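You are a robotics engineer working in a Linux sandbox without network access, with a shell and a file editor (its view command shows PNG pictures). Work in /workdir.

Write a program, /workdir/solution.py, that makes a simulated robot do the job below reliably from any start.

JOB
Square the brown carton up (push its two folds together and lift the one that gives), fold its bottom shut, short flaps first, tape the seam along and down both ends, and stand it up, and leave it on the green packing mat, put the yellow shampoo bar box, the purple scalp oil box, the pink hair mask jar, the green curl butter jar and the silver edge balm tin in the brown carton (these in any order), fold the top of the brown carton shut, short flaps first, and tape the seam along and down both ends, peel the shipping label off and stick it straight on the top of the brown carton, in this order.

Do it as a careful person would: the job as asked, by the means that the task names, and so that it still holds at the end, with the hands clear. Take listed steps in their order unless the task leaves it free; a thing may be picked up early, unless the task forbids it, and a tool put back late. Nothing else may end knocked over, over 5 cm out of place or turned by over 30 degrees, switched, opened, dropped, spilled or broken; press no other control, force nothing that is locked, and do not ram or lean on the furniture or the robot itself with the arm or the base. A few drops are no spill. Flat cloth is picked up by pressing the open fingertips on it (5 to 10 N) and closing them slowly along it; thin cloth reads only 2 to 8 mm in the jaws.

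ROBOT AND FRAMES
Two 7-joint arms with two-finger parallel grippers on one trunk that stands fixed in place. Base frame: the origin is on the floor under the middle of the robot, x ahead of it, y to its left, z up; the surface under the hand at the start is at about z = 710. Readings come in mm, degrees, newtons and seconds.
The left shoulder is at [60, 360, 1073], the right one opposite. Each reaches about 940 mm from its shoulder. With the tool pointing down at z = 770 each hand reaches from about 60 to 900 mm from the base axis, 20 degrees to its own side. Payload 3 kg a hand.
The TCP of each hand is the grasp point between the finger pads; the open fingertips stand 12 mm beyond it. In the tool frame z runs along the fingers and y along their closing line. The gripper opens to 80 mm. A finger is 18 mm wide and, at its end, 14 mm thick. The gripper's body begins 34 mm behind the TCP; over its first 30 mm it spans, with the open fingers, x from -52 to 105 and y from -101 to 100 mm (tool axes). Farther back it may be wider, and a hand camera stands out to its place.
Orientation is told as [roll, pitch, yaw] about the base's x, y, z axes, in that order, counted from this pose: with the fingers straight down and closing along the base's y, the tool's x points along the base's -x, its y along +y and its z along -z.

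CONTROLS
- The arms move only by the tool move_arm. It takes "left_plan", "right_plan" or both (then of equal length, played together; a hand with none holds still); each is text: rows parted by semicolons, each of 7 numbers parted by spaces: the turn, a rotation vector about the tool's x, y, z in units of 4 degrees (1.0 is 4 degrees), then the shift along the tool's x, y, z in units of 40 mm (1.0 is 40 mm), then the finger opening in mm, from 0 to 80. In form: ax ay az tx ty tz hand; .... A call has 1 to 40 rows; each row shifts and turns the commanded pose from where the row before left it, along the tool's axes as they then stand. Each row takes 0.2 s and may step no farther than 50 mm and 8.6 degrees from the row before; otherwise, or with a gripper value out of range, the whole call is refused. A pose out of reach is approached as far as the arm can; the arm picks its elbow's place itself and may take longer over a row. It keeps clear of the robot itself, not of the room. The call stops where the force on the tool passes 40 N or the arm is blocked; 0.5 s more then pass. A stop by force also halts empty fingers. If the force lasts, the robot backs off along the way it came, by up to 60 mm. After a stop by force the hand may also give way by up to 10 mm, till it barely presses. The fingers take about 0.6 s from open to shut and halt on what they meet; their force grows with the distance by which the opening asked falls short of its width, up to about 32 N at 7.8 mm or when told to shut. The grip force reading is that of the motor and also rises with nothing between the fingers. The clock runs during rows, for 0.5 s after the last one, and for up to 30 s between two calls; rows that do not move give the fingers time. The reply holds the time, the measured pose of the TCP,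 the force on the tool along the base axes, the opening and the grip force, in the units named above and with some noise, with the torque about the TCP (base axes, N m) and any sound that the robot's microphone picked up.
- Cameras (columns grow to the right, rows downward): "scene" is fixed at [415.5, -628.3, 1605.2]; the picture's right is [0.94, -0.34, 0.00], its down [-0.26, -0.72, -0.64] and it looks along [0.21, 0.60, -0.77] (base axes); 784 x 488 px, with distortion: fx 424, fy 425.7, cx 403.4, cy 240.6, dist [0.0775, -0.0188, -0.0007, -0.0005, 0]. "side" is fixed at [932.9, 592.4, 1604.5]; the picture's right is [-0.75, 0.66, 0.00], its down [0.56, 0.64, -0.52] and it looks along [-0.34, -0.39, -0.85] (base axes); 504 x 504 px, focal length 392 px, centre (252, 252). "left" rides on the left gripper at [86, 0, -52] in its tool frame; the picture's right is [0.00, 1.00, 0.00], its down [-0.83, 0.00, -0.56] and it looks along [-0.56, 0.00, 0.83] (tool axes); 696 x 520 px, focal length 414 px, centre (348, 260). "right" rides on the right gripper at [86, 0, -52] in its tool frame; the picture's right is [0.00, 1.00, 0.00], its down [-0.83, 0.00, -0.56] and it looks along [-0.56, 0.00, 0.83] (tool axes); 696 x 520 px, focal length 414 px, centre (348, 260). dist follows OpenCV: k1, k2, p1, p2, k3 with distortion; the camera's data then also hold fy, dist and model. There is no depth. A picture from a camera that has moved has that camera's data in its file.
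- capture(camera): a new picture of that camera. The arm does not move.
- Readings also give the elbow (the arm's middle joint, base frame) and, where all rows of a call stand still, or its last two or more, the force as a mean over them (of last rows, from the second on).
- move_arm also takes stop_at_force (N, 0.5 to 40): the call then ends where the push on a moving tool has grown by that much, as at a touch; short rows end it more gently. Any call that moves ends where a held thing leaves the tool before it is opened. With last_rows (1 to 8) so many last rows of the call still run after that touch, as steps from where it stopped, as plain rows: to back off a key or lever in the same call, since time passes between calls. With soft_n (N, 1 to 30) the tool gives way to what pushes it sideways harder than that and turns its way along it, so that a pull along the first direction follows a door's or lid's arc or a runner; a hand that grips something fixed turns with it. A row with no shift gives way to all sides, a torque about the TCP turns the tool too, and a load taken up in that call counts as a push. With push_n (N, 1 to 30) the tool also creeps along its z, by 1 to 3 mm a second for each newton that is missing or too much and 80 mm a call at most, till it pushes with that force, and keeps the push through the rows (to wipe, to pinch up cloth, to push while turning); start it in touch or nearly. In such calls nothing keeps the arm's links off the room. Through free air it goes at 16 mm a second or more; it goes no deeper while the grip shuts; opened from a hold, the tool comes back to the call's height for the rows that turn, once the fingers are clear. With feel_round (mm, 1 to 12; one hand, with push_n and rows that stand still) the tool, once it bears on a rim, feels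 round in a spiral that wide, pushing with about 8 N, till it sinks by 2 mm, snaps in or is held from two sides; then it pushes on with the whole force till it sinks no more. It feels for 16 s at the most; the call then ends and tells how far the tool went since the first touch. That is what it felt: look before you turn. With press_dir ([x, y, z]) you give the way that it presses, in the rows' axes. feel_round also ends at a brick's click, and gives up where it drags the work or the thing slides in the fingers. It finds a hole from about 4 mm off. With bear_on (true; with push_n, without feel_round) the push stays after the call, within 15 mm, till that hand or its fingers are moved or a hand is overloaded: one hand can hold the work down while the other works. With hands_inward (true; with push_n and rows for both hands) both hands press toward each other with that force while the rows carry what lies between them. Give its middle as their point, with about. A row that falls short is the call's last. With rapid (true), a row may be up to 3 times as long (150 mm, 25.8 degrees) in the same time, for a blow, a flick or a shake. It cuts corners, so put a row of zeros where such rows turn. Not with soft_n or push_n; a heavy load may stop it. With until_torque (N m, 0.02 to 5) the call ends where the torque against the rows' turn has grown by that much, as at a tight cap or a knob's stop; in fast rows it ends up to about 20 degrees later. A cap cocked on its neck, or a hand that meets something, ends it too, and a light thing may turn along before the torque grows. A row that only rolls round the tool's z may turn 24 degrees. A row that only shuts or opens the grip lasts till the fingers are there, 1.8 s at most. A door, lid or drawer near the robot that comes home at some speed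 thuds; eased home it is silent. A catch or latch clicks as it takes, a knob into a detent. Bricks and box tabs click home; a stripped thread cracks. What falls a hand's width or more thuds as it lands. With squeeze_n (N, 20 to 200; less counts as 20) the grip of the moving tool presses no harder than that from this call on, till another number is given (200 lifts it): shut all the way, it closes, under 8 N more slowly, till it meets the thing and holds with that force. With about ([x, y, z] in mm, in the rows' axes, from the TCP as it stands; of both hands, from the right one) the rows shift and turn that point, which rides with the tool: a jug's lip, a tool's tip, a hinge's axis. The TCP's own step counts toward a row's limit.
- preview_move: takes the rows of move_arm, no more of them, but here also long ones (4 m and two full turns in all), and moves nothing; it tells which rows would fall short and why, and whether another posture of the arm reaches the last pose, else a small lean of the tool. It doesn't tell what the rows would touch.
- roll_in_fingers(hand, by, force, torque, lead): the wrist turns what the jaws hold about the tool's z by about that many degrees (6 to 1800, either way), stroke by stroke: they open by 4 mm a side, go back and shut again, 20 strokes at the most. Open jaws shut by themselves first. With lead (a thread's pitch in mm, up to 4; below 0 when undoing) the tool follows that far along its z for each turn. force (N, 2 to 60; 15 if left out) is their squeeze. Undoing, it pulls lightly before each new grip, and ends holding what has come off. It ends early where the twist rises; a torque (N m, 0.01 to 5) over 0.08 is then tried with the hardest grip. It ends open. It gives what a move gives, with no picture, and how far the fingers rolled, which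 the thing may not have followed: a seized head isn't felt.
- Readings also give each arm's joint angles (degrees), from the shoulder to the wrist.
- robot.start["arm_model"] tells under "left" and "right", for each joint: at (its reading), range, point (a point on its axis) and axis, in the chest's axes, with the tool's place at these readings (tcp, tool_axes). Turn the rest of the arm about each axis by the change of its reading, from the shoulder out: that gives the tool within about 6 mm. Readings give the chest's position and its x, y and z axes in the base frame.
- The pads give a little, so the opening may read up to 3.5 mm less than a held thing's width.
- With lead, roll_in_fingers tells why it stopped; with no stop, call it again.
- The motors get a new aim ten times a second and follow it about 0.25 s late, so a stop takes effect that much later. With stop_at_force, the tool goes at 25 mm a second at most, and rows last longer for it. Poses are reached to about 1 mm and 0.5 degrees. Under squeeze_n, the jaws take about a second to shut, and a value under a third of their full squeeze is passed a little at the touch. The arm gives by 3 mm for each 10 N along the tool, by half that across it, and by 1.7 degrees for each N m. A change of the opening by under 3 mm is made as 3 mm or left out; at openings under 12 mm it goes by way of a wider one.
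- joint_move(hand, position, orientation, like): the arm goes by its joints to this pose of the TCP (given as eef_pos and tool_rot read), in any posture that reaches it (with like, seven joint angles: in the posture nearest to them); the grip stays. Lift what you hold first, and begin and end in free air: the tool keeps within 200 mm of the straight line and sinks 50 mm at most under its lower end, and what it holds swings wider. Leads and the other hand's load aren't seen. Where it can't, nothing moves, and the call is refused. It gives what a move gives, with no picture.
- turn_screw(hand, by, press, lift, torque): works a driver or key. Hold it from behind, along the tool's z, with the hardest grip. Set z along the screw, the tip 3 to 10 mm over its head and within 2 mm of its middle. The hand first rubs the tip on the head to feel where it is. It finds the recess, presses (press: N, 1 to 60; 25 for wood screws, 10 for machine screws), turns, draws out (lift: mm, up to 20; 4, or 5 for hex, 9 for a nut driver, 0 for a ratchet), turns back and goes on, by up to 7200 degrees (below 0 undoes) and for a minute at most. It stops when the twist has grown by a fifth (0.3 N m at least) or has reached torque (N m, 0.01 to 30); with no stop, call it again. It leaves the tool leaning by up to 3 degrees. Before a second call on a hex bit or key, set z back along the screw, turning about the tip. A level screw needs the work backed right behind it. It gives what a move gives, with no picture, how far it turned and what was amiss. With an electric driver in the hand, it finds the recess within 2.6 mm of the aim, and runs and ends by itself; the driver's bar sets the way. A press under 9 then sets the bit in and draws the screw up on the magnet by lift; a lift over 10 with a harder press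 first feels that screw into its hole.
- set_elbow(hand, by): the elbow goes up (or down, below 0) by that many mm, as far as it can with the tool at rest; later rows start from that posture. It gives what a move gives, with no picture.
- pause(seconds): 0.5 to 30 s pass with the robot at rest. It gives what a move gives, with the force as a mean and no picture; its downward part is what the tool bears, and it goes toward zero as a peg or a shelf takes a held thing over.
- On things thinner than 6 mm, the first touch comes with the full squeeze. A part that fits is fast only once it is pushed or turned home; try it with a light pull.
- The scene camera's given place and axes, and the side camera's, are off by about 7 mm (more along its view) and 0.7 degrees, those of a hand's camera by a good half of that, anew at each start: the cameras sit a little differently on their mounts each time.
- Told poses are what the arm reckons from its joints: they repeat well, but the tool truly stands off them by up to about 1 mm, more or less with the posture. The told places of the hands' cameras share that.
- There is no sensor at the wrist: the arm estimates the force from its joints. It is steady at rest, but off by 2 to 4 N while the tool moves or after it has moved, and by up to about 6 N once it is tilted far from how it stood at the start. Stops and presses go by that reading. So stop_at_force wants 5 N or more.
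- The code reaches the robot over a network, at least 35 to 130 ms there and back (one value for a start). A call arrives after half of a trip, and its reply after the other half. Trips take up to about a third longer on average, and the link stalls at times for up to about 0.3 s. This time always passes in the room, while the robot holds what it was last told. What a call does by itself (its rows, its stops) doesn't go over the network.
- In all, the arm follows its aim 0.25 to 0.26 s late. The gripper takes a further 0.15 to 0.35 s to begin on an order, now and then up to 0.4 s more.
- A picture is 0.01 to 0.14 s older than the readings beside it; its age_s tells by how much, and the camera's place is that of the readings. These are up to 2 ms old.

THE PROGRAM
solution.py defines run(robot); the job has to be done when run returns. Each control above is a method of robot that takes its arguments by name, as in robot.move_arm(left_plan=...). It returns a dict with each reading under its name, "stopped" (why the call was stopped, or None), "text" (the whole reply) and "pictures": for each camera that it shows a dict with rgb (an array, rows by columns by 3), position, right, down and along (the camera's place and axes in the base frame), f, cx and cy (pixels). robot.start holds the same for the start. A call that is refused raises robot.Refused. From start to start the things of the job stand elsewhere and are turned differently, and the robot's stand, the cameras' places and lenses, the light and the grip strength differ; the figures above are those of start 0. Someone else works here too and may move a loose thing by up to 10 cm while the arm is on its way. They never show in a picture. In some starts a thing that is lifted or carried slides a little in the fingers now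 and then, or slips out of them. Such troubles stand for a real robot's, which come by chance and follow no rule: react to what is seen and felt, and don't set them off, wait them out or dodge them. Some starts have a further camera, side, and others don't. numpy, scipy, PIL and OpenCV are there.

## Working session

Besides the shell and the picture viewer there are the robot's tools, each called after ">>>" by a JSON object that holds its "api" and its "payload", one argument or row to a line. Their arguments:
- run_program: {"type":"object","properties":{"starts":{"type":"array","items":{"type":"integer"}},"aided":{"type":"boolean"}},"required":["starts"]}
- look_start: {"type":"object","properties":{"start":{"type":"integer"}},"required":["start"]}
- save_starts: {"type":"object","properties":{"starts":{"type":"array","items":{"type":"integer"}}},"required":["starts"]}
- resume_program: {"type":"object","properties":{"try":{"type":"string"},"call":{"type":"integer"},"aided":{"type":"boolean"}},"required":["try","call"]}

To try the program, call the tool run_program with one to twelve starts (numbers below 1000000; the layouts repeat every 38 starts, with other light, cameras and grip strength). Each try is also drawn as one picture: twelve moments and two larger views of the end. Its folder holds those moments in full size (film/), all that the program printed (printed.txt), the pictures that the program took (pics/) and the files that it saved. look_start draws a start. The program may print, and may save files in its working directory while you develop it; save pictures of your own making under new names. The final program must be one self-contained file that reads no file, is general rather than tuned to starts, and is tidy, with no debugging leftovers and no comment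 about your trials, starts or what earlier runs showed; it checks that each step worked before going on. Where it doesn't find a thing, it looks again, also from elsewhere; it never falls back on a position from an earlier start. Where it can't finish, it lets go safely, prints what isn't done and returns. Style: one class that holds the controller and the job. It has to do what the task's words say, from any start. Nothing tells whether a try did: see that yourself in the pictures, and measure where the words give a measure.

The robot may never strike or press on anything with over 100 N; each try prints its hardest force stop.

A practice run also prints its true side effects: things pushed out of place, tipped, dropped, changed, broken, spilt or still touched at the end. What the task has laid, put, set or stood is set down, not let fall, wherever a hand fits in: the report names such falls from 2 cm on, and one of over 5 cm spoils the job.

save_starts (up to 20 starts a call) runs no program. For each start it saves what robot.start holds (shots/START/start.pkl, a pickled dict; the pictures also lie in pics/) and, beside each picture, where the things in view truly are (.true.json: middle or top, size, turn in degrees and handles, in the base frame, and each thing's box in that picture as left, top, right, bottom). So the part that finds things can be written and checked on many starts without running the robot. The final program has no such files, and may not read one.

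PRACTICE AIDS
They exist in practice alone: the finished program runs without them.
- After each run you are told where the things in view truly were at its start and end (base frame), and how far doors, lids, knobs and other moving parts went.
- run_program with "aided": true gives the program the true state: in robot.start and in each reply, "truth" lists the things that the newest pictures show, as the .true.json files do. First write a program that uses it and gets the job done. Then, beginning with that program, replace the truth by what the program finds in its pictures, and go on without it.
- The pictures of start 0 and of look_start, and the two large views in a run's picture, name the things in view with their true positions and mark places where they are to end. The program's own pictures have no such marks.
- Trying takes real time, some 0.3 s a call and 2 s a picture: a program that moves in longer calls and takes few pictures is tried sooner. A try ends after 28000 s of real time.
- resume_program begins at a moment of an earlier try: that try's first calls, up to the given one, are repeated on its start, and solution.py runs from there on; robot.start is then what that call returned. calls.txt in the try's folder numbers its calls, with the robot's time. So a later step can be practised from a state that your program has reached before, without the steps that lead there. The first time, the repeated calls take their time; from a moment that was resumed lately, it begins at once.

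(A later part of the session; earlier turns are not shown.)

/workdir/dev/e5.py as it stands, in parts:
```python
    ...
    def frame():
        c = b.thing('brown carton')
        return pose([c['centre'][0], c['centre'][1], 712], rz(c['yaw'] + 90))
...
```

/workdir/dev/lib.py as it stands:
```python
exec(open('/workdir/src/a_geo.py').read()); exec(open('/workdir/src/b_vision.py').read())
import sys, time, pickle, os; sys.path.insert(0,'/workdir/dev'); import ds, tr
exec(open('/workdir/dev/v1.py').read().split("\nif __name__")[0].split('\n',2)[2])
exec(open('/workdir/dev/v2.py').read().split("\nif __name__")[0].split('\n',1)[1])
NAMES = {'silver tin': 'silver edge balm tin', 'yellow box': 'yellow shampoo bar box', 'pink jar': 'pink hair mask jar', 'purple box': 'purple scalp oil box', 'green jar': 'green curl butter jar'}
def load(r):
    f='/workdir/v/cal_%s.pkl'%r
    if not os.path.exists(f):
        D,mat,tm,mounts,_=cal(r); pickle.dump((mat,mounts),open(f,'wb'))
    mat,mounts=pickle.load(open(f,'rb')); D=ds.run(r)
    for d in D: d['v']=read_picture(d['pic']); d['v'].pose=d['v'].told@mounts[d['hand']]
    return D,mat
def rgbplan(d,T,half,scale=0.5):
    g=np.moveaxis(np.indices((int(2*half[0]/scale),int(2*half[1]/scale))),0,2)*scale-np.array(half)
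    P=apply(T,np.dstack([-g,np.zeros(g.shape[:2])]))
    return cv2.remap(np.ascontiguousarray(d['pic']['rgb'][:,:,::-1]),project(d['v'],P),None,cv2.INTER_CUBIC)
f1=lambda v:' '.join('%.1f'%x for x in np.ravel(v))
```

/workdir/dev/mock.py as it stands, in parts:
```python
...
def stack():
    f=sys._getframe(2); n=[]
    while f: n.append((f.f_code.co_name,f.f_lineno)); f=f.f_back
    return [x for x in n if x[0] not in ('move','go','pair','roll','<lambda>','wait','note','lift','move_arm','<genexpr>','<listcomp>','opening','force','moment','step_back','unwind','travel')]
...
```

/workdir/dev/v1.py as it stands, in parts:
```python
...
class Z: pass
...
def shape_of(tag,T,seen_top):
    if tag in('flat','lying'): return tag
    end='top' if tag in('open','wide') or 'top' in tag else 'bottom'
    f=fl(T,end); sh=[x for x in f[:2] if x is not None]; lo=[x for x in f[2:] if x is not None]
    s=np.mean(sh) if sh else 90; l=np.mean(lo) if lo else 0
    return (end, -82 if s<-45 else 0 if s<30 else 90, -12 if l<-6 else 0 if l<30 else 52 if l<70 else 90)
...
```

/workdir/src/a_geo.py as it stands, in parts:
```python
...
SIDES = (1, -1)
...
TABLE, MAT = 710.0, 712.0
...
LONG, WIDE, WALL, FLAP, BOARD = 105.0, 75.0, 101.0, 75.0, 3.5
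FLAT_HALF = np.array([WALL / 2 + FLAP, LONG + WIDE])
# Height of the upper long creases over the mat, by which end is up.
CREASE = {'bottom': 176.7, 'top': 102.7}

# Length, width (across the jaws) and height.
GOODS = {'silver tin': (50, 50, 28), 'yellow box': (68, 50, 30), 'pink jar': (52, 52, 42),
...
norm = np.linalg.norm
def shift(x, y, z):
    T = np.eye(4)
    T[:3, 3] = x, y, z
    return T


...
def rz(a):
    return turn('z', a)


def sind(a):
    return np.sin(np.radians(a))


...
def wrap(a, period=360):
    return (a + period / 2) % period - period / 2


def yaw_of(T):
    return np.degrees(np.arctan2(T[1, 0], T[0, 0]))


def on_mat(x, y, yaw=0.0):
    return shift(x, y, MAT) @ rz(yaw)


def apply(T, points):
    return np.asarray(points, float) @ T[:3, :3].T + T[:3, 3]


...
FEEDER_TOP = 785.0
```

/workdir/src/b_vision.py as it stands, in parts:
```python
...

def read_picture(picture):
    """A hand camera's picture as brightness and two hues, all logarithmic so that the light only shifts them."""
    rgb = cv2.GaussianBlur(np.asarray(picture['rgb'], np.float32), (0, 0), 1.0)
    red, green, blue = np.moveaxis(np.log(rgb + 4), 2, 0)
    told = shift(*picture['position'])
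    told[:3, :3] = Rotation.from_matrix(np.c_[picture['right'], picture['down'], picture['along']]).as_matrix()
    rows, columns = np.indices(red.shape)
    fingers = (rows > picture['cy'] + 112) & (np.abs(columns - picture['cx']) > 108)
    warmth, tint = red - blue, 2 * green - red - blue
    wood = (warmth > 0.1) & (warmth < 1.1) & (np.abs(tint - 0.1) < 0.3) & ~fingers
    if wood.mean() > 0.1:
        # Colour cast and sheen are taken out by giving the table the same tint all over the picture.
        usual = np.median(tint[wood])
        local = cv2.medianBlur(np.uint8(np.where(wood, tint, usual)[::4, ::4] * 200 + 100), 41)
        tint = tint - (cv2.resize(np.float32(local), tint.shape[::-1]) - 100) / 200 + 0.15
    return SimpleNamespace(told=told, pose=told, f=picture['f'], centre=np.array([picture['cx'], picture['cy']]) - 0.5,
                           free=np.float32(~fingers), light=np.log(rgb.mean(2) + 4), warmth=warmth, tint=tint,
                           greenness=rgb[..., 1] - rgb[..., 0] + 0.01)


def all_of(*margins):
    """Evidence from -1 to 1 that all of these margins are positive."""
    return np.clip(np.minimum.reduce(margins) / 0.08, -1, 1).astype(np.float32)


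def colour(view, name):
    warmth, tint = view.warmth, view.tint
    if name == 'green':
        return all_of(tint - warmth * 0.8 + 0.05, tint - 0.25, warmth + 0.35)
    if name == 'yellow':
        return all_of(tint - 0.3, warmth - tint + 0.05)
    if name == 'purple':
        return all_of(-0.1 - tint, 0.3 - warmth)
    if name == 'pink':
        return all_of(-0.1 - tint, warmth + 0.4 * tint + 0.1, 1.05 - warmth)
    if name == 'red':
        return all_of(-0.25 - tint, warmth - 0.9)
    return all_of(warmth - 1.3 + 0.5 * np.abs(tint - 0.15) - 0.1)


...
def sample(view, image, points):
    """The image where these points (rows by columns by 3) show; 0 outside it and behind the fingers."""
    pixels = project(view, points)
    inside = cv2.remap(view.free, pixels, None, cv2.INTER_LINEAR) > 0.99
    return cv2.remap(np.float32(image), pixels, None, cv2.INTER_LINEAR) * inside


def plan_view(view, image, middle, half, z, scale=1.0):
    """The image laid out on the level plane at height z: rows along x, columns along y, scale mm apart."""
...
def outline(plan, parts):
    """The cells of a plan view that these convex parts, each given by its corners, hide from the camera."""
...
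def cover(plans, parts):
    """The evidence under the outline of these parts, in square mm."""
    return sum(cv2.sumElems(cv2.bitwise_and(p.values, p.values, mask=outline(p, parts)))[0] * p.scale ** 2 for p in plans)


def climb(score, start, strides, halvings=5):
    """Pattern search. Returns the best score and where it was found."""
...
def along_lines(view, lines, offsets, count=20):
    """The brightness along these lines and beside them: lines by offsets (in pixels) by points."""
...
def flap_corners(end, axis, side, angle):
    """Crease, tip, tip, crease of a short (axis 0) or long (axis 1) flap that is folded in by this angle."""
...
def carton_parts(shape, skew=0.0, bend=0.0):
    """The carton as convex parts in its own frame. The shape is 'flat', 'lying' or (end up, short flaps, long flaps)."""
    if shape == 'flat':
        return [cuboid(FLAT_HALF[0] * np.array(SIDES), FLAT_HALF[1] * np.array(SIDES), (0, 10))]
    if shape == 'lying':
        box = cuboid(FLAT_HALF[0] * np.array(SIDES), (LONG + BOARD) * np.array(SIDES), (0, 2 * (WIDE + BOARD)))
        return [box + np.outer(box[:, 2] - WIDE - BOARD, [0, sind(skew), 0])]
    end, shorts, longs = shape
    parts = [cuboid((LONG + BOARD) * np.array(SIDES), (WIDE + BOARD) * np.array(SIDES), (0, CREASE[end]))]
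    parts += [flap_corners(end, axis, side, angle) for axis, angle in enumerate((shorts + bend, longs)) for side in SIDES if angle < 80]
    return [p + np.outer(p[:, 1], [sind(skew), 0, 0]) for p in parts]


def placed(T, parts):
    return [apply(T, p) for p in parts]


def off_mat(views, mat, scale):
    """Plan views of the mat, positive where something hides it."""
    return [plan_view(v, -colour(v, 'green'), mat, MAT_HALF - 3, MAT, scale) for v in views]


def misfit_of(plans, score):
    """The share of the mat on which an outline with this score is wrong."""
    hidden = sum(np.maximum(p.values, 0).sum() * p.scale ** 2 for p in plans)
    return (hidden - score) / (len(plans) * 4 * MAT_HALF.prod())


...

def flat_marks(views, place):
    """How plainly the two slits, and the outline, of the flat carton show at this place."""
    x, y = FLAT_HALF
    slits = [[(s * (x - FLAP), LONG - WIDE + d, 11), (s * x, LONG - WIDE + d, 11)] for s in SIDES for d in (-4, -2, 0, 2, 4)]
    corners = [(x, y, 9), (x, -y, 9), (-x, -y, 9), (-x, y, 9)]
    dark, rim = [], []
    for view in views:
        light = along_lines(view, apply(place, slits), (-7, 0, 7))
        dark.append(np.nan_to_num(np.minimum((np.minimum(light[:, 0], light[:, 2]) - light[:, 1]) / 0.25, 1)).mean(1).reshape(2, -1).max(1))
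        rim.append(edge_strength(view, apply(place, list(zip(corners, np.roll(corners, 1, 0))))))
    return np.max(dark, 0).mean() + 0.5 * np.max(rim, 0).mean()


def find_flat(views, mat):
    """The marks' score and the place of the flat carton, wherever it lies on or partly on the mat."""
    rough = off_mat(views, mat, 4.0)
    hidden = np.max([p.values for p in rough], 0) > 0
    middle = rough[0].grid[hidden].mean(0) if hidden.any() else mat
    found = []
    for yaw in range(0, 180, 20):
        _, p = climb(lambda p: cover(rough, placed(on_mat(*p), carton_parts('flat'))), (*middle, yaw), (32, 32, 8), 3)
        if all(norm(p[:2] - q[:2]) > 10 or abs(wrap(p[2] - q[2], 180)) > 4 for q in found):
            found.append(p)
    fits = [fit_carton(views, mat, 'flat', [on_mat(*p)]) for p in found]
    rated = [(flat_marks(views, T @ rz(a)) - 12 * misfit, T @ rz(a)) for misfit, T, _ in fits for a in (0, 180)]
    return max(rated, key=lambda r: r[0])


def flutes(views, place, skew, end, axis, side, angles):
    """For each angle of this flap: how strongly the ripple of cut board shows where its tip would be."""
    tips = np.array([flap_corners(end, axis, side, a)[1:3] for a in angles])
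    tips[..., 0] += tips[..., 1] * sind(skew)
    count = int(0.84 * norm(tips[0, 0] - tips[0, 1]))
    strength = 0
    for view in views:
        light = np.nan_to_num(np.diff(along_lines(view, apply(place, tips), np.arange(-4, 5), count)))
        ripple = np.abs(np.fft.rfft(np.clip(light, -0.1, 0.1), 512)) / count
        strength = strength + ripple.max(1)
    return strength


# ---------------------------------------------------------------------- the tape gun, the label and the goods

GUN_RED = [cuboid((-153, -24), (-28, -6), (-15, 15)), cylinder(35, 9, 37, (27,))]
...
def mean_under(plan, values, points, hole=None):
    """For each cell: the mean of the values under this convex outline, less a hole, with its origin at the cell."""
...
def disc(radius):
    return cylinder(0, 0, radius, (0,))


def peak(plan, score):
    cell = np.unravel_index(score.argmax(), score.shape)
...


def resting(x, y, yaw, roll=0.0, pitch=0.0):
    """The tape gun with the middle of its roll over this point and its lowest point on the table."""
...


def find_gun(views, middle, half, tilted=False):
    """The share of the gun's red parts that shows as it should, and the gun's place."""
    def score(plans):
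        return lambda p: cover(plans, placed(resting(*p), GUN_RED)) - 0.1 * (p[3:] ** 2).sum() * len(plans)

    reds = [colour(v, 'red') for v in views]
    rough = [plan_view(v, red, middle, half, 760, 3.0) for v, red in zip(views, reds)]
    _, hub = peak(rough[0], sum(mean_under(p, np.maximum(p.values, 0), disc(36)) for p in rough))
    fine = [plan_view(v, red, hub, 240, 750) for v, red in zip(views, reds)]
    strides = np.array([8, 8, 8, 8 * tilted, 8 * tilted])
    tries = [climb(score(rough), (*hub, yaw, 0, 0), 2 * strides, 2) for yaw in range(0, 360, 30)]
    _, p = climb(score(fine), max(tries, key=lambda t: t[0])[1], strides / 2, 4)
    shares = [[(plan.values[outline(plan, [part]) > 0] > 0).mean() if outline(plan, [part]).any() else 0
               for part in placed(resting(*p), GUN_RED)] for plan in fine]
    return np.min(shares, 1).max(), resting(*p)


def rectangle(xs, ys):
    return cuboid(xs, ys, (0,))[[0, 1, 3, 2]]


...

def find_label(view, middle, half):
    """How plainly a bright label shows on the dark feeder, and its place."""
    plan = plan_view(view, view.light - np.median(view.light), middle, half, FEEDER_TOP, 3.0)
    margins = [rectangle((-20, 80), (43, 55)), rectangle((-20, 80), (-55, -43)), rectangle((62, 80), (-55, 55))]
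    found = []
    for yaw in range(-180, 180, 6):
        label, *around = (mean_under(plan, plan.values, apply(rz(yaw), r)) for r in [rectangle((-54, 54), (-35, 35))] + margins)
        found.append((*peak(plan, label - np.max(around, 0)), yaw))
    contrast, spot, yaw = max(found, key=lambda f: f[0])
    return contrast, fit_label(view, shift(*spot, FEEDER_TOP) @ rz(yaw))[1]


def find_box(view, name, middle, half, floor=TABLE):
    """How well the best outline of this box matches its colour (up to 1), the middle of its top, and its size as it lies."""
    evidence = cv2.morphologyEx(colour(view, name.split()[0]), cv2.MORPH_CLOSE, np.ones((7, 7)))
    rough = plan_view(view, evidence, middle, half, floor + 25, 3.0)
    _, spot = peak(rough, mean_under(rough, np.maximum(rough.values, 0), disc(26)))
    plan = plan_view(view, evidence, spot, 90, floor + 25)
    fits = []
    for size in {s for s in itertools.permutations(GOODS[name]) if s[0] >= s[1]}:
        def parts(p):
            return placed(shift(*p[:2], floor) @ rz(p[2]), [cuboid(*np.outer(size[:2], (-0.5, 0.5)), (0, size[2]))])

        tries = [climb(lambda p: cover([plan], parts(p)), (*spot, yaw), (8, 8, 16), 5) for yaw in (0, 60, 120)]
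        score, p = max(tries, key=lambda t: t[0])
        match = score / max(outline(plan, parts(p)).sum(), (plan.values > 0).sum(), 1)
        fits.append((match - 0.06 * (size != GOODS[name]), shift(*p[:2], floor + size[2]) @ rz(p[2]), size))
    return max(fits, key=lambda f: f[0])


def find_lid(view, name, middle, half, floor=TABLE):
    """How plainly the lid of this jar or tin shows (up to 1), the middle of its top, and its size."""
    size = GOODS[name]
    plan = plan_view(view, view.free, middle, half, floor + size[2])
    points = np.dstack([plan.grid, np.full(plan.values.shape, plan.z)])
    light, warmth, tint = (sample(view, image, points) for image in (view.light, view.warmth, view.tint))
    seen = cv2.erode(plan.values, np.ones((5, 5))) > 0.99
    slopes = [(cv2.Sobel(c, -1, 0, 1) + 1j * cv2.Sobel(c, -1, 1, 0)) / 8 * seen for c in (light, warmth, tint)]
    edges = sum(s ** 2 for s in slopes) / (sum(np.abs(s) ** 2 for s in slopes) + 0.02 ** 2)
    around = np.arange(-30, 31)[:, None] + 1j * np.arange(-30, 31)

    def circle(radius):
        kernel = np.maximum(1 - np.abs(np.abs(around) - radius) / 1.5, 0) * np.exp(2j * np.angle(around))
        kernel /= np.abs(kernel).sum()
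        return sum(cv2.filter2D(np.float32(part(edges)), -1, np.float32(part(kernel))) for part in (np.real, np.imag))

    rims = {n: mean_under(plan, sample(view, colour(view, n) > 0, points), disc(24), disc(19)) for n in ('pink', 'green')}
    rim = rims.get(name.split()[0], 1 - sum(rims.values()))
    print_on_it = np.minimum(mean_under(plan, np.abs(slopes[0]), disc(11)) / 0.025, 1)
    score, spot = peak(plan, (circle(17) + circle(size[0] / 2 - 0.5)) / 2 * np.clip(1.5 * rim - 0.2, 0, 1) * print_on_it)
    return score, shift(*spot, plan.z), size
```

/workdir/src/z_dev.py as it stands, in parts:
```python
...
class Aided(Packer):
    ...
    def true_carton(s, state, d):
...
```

```bash
cd /workdir && cp -r src v/src_0330 && python - <<'E'
p='/workdir/src/b_vision.py'; s=open(p).read()
a=s.index("def misfit_of"); b=s.index("def flat_marks")
s=s[:a]+'''def misfit_of(plans, parts):
    """The share of these parts' outline, with a margin round it, on which the pictures say otherwise."""
    wrong = area = 1.0
    for plan in plans:
        inside = outline(plan, parts)
        near = (cv2.dilate(inside, np.ones((61, 61))) > 0) & (plan.values != 0)
        wrong += ((plan.values > 0) != inside)[near].sum()
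        area += near.sum()
    return wrong / area


def fit_carton(views, mat, shape, starts):
    """The misfit, place and skew of the carton whose outline best covers what is hidden of the mat."""
    def parts(p):
        return placed(on_mat(*p[:3]), carton_parts(shape, *p[3:]))

    def score(plans):
        return lambda p: cover(plans, parts(p)) - 3 * p[3] ** 2 - 0.5 * p[4] ** 2

    rough, fine = off_mat(views, mat, 3.0), off_mat(views, mat, 1.0)
    tries = [climb(score(rough), (*T[:2, 3], yaw_of(T), 0, 0), (16, 16, 6, 0, 0), 2) for T in starts]
    _, p = climb(score(fine), max(tries, key=lambda t: t[0])[1], (4, 4, 2, 2 * (shape != FLAT), 6 * (shape == OPEN_WIDE)), 3)
    return misfit_of(fine, parts(p)), on_mat(*p[:3]), p[3]


'''+s[b:]
s=s.replace('''    """The carton as convex parts in its own frame. The shape is 'flat', 'lying' or (end up, short flaps, long flaps)."""
    if shape == 'flat':''','''    """The carton as convex parts in its own frame."""
    if shape == FLAT:''').replace("if shape == 'lying':","if shape == LYING:").replace("carton_parts('flat')","carton_parts(FLAT)").replace("fit_carton(views, mat, 'flat'","fit_carton(views, mat, FLAT")
s=s.replace("- 12 * misfit","- 8 * misfit")
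a=s.index("def flutes"); b=s.index("# ---------------------------------------------------------------------- the tape gun")
s=s[:a]+'''def flutes(views, place, skew, end, axis, side, angle):
    """How strongly the ripple of cut board shows where the tip of this flap would be at about this angle."""
    tips = np.array([flap_corners(end, axis, side, angle + more)[1:3] for more in range(-22, 23, 2)])
    tips[..., 0] += tips[..., 1] * sind(skew)
    strength = 0
    for view in views:
        steps = np.nan_to_num(np.diff(along_lines(view, apply(place, tips), np.arange(-3, 4), 129)))
        strength = strength + np.abs(np.fft.rfft(np.clip(steps, -0.1, 0.1), 256))[..., 30:37].max((1, 2))
    return strength.max()


def tape_shows(view, frame, places):
    """For each of these places along the frame's x: whether the colour there differs from the card on both sides."""
    bands = np.array([np.linspace(-46, -34, 7), np.linspace(-14, 14, 7), np.linspace(34, 46, 7)])
    points = apply(frame, [[(x + dx, y, 0) for dx in (-4, 0, 4) for y in band] for x in places for band in bands])
    hues = np.stack([np.median(sample(view, image, points), 1) for image in (view.warmth, view.tint)], 1).reshape(-1, 3, 2)
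    return norm(hues[:, ::2] - hues[:, 1:2], axis=2).min(1) > 0.22


'''+s[b:]
a=s.index("def find_gun"); b=s.index("def rectangle")
s=s[:a]+'''def match(plans, parts):
    """Up to 1: how well the outline of these parts agrees with the evidence."""
    return cover(plans, parts) / sum(max(outline(p, parts).sum(), (p.values > 0).sum(), 1) * p.scale ** 2 for p in plans)


def find_gun(views, middle):
    """How well the red handle and hub of the tape gun show, and its place. From two sides, a gun that lies askew is told too."""
    def score(plans):
        return lambda p: cover(plans, placed(resting(*p), GUN_RED)) - 12 * np.abs(p[3:]).sum()

    reds = [colour(v, 'red') for v in views]
    rough = [plan_view(v, red, middle, 320, 760, 3.0) for v, red in zip(views, reds)]
    _, hub = peak(rough[0], sum(mean_under(p, np.maximum(p.values, 0), disc(36)) for p in rough))
    fine = [plan_view(v, red, hub, 240, 750) for v, red in zip(views, reds)]
    strides = np.array([8, 8, 8, 8, 8]) * (np.arange(5) < (5 if len(views) > 1 else 3))
    tries = [climb(score(rough), (*hub, yaw, 0, 0), 2 * strides, 2) for yaw in range(0, 360, 30)]
    _, p = climb(score(fine), max(tries, key=lambda t: t[0])[1], strides / 2, 4)
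    return match(fine, placed(resting(*p), GUN_RED)), resting(*p)


'''+s[b:]
s=s.replace('''def find_label(view, middle, half):
    """How plainly a bright label shows on the dark feeder, and its place."""
    plan = plan_view(view, view.light - np.median(view.light), middle, half, FEEDER_TOP, 3.0)''','''def find_label(view, middle):
    """How plainly a bright label shows on the dark feeder (about 1 at best), and its place."""
    plan = plan_view(view, view.light - np.median(view.light), middle, 320, FEEDER_TOP, 3.0)''').replace("return contrast, fit_label","return contrast / 1.2, fit_label")
s=s.replace('''        score, p = max(tries, key=lambda t: t[0])
        match = score / max(outline(plan, parts(p)).sum(), (plan.values > 0).sum(), 1)
        fits.append((match - 0.06''','''        _, p = max(tries, key=lambda t: t[0])
        fits.append((match([plan], parts(p)) - 0.06''')
s+='''

def find_good(view, name, middle, half=280, floor=TABLE):
    return (find_box if 'box' in name else find_lid)(view, name, middle, half, floor)
'''
s=s.replace("def find_box(view, name, middle, half, floor=TABLE)","def find_box(view, name, middle, half, floor)").replace("def find_lid(view, name, middle, half, floor=TABLE)","def find_lid(view, name, middle, half, floor)")
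s=s.replace("def read_picture(picture):","def read_picture(picture, hand=None):").replace("SimpleNamespace(told=told, pose=told,","SimpleNamespace(hand=hand, told=told, pose=told,")
s=s.replace('''    if name == 'red':
        return all_of(-0.25 - tint, warmth - 0.9)
    return all_of(warmth - 1.3 + 0.5 * np.abs(tint - 0.15) - 0.1)''','''    return all_of(-0.25 - tint, warmth - 0.9)''')
open(p,'w').write(s)

p='/workdir/src/a_geo.py'; s=open(p).read()
s=s.replace('''# Length, width (across''','''# Its shapes: the end that is up, and how far its short and its long flaps are folded in.
FLAT, LYING = 'flat', 'lying'
TUBE, BOTTOM_SHORTS, BOTTOM_ROOF, BOTTOM_SHUT = (('bottom', *a) for a in ((0, 0), (90, 0), (90, 52), (90, 90)))
UPRIGHT, SPREAD, OPEN_WIDE, TOP_SHORTS, TOP_ROOF, TOP_SHUT = (
    ('top', *a) for a in ((0, 0), (4, -12), (-82, -12), (62, -10), (90, 52), (90, 90)))

# Length, width (across''')
s=s.replace('''def on_mat(''','''def facing(T, yaw):
    """This place of a thing with two like ends, or that place turned round: whichever is nearer to this yaw."""
    return T if abs(wrap(yaw_of(T) - yaw)) <= 90 else T @ rz(180)


def apart(A, B):
    return norm(A[:2, 3] - B[:2, 3])


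def on_mat(''')
open(p,'w').write(s)
E
cat > dev/w7.py <<'E'
exec(open('/workdir/dev/lib.py').read())
import collections; R=collections.defaultdict(list); MAP={('bottom',0,0):TUBE,('top',0,-12):SPREAD,('top',90,-12):TOP_SHORTS}
OTHER={TUBE:[LYING,BOTTOM_SHORTS],LYING:[FLAT,TUBE],FLAT:[LYING],UPRIGHT:[BOTTOM_SHUT],BOTTOM_SHUT:[UPRIGHT]}
for r in '062_start0 062_start1 067_start4 067_start6 064_start8 067_start11 064_start19 064_start20 064_start28 067_start33'.split():
    D,mat=load(r); z=Z()
    for a,b in zip(D,D[1:]):
        if not(a['hand']=='left' and b['hand']=='right' and a['tag']==b['tag'] and a['tag'] not in('survey',)): continue
        T={**a['T'],**b['T']}; z.carton=a['guess']; tag=a['tag']
        try: G=z.true_carton(tag,T)
        except Exception: continue
        sh=shape_of(tag,T,0); sh=MAP.get(sh,sh); vs=[a['v'],b['v']]; mis,C,sk=fit_carton(vs,mat,sh,[a['guess']]); ac=abs(wrap(yaw_of(C),180))>45
        R[sh,'mis'].append(mis*1000); R[sh,'err'].append(apart(C,G))
        for o in OTHER.get(sh,[]): R[sh,'mis '+str(o)].append(1000*fit_carton(vs,mat,o,[C,C@rz(90)])[0])
        if len(sh)==3:
            ax=1-int(ac); alt={TUBE:90,BOTTOM_SHORTS:0 if ac else 52,BOTTOM_ROOF:0,SPREAD:-82,OPEN_WIDE:4,TOP_SHORTS:4 if ac else 52,TOP_ROOF:-10,UPRIGHT:62}.get(sh)
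            if alt is not None:
                for s in SIDES: R[sh,'ax%d vs %d'%(ax,alt)].append(100*flutes(vs,C,sk,sh[0],ax,s,alt)/flutes(vs,C,sk,sh[0],ax,s,sh[1+ax]))
            if sh[2]>40: R[sh,'tape'].append(np.any([tape_shows(v,C@shift(0,0,CREASE[sh[0]]+BOARD),range(-95,96,19)) for v in vs],0).sum())
for k,v in R.items(): print(k,len(v),'%.0f %.0f %.0f'%(min(v),np.median(v),max(v)),end=' ; ' if k[1]=='mis' else '\n')
E
time python dev/w7.py
```

```text
('flat', 'mis') 27 10 16 31 ; ('flat', 'err') 27 0 2 12
('flat', 'mis lying') 27 90 168 281
('lying', 'mis') 10 15 16 19 ; ('lying', 'err') 10 1 4 7
('lying', 'mis flat') 10 146 165 216
('lying', "mis ('bottom', 0, 0)") 10 74 92 111
(('bottom', 0, 0), 'mis') 10 6 15 20 ; (('bottom', 0, 0), 'err') 10 2 2 3
(('bottom', 0, 0), 'mis lying') 10 43 66 112
(('bottom', 0, 0), "mis ('bottom', 90, 0)") 10 6 15 20
(('bottom', 0, 0), 'ax0 vs 90') 20 21 32 45
(('bottom', 90, 0), 'mis') 20 4 10 15 ; (('bottom', 90, 0), 'err') 20 0 2 3
(('bottom', 90, 0), 'ax0 vs 0') 20 20 26 35
(('bottom', 90, 0), 'ax1 vs 52') 20 192 272 506
(('bottom', 90, 52), 'mis') 10 9 13 16 ; (('bottom', 90, 52), 'err') 10 1 2 4
(('bottom', 90, 52), 'ax1 vs 0') 20 67 108 173
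(('bottom', 90, 52), 'tape') 10 0 0 1
(('bottom', 90, 90), 'mis') 8 7 13 16 ; (('bottom', 90, 90), 'err') 8 0 2 4
(('bottom', 90, 90), "mis ('top', 0, 0)") 8 10 13 17
(('bottom', 90, 90), 'tape') 8 9 11 11
(('top', 0, 0), 'mis') 8 7 13 17 ; (('top', 0, 0), 'err') 8 1 2 4
(('top', 0, 0), "mis ('bottom', 90, 90)") 8 10 19 23
(('top', 0, 0), 'ax0 vs 62') 16 27 35 54
(('top', 4, -12), 'mis') 11 6 13 22 ; (('top', 4, -12), 'err') 11 0 2 2
(('top', 4, -12), 'ax0 vs -82') 22 12 15 21
(('top', -82, -12), 'mis') 33 7 8 39 ; (('top', -82, -12), 'err') 33 0 1 4
(('top', -82, -12), 'ax0 vs 4') 66 19 27 40
(('top', 62, -10), 'mis') 8 9 16 27 ; (('top', 62, -10), 'err') 8 0 1 2
(('top', 62, -10), 'ax0 vs 4') 8 11 17 35
(('top', 62, -10), 'ax1 vs 52') 8 113 222 482
(('top', 90, 52), 'mis') 4 12 14 15 ; (('top', 90, 52), 'err') 4 1 1 2
(('top', 90, 52), 'ax1 vs -10') 8 22 46 56
(('top', 90, 52), 'tape') 4 0 0 0
(('top', 90, 90), 'mis') 6 12 13 16 ; (('top', 90, 90), 'err') 6 2 3 4
(('top', 90, 90), 'tape') 6 6 11 11
real	0m54.736s
user	0m54.135s
sys	0m1.142s
```

```bash
cd /workdir && python - <<'E'
p='/workdir/src/b_vision.py'; s=open(p).read()
s=s.replace('''    strength = 0
    for view in views:
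        steps = np.nan_to_num(np.diff(along_lines(view, apply(place, tips), np.arange(-3, 4), 129)))
        strength = strength + np.abs(np.fft.rfft(np.clip(steps, -0.1, 0.1), 256))[..., 30:37].max((1, 2))
''','''    along = np.arange(int(0.84 * norm(tips[0, 0] - tips[0, 1])))
    ripples = np.exp(2j * np.pi * along[:, None] / (FLUTE_PITCH * np.linspace(0.96, 1.04, 5))) / len(along)
    strength = 0
    for view in views:
        steps = np.nan_to_num(np.diff(along_lines(view, apply(place, tips), np.arange(-3, 4), len(along) + 1)))
        strength = strength + np.abs(np.clip(steps, -0.1, 0.1) @ ripples).max((1, 2))
''')
open(p,'w').write(s)
p='/workdir/src/a_geo.py'; s=open(p).read()
s=s.replace("# Height of the upper long","FLUTE_PITCH = 7.6\n# Height of the upper long")
open(p,'w').write(s)
s=open('/workdir/dev/w7.py').read()
s=s.replace("for o in OTHER.get(sh,[])","for o in []").replace("if sh[2]>40: R[sh,'tape'].append(","if sh[2]>60: print(r,a['file'][-28:],[''.join('.#'[int(x)] for x in tape_shows(v,C@shift(0,0,CREASE[sh[0]]+BOARD),range(-95,96,19))) for v in vs]) if 1 else R[sh,'tape'].append(").replace("for k,v in R.items(): print","for k,v in [x for x in R.items() if 'ax' in x[0][1]]: print").replace("in('survey',)","in('survey','flat','lying')")
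open('/workdir/dev/w7.py','w').write(s)
E
python dev/w7.py
```

```text
062_start0 rt0/021_bottom-shut_left.pkl ['###########', '###########']
062_start0 start0/059_top-shut_left.pkl ['.##########', '###########']
062_start1 rt1/022_bottom-shut_left.pkl ['#########..', '###########']
062_start1 start1/059_top-shut_left.pkl ['###########', '###########']
062_start1 start1/062_top-shut_left.pkl ['###......##', '###.....###']
062_start1 start1/064_top-shut_left.pkl ['###.....###', '###.....###']
067_start4 rt4/023_bottom-shut_left.pkl ['#########..', '##########.']
067_start6 rt6/024_bottom-shut_left.pkl ['#########..', '#########..']
067_start6 start6/061_top-shut_left.pkl ['..#########', '###########']
067_start11 t11/020_bottom-shut_left.pkl ['##########.', '###########']
064_start19 t19/022_bottom-shut_left.pkl ['#########..', '###########']
064_start20 t20/023_bottom-shut_left.pkl ['.#########.', '###########']
064_start20 tart20/061_top-shut_left.pkl ['..#########', '###########']
064_start28 t28/020_bottom-shut_left.pkl ['.##########', '###########']
(('bottom', 0, 0), 'ax0 vs 90') 20 21 29 40
(('bottom', 90, 0), 'ax0 vs 0') 20 17 26 35
(('bottom', 90, 0), 'ax1 vs 52') 20 26 52 87
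(('bottom', 90, 52), 'ax1 vs 0') 20 16 22 42
(('top', 0, 0), 'ax0 vs 62') 16 24 34 50
(('top', 4, -12), 'ax0 vs -82') 22 11 15 18
(('top', -82, -12), 'ax0 vs 4') 66 17 26 37
(('top', 62, -10), 'ax0 vs 4') 8 10 16 34
(('top', 62, -10), 'ax1 vs 52') 8 20 26 39
(('top', 90, 52), 'ax1 vs -10') 8 6 11 22
```

```bash
cd /workdir && cat > dev/w8.py <<'E'
exec(open('/workdir/dev/lib.py').read())
ims=[]
for r,n in (('067_start6','024'),('067_start4','023'),('064_start20','061'),('062_start1','064')):
    D,mat=load(r); i=[k for k,d in enumerate(D) if '/'+n in d['file']][0]; a,b=D[i:i+2]; sh=BOTTOM_SHUT if 'bottom' in a['tag'] else TOP_SHUT
    mis,C,sk=fit_carton([a['v'],b['v']],mat,sh,[a['guess']])
    for d in (a,b): ims.append(rgbplan(d,C@shift(0,0,CREASE[sh[0]]+BOARD),(130,85),1.0))
cv2.imwrite('/workdir/v/m.png',np.hstack(ims))
E
python dev/w8.py
```

```text
(no output)
```

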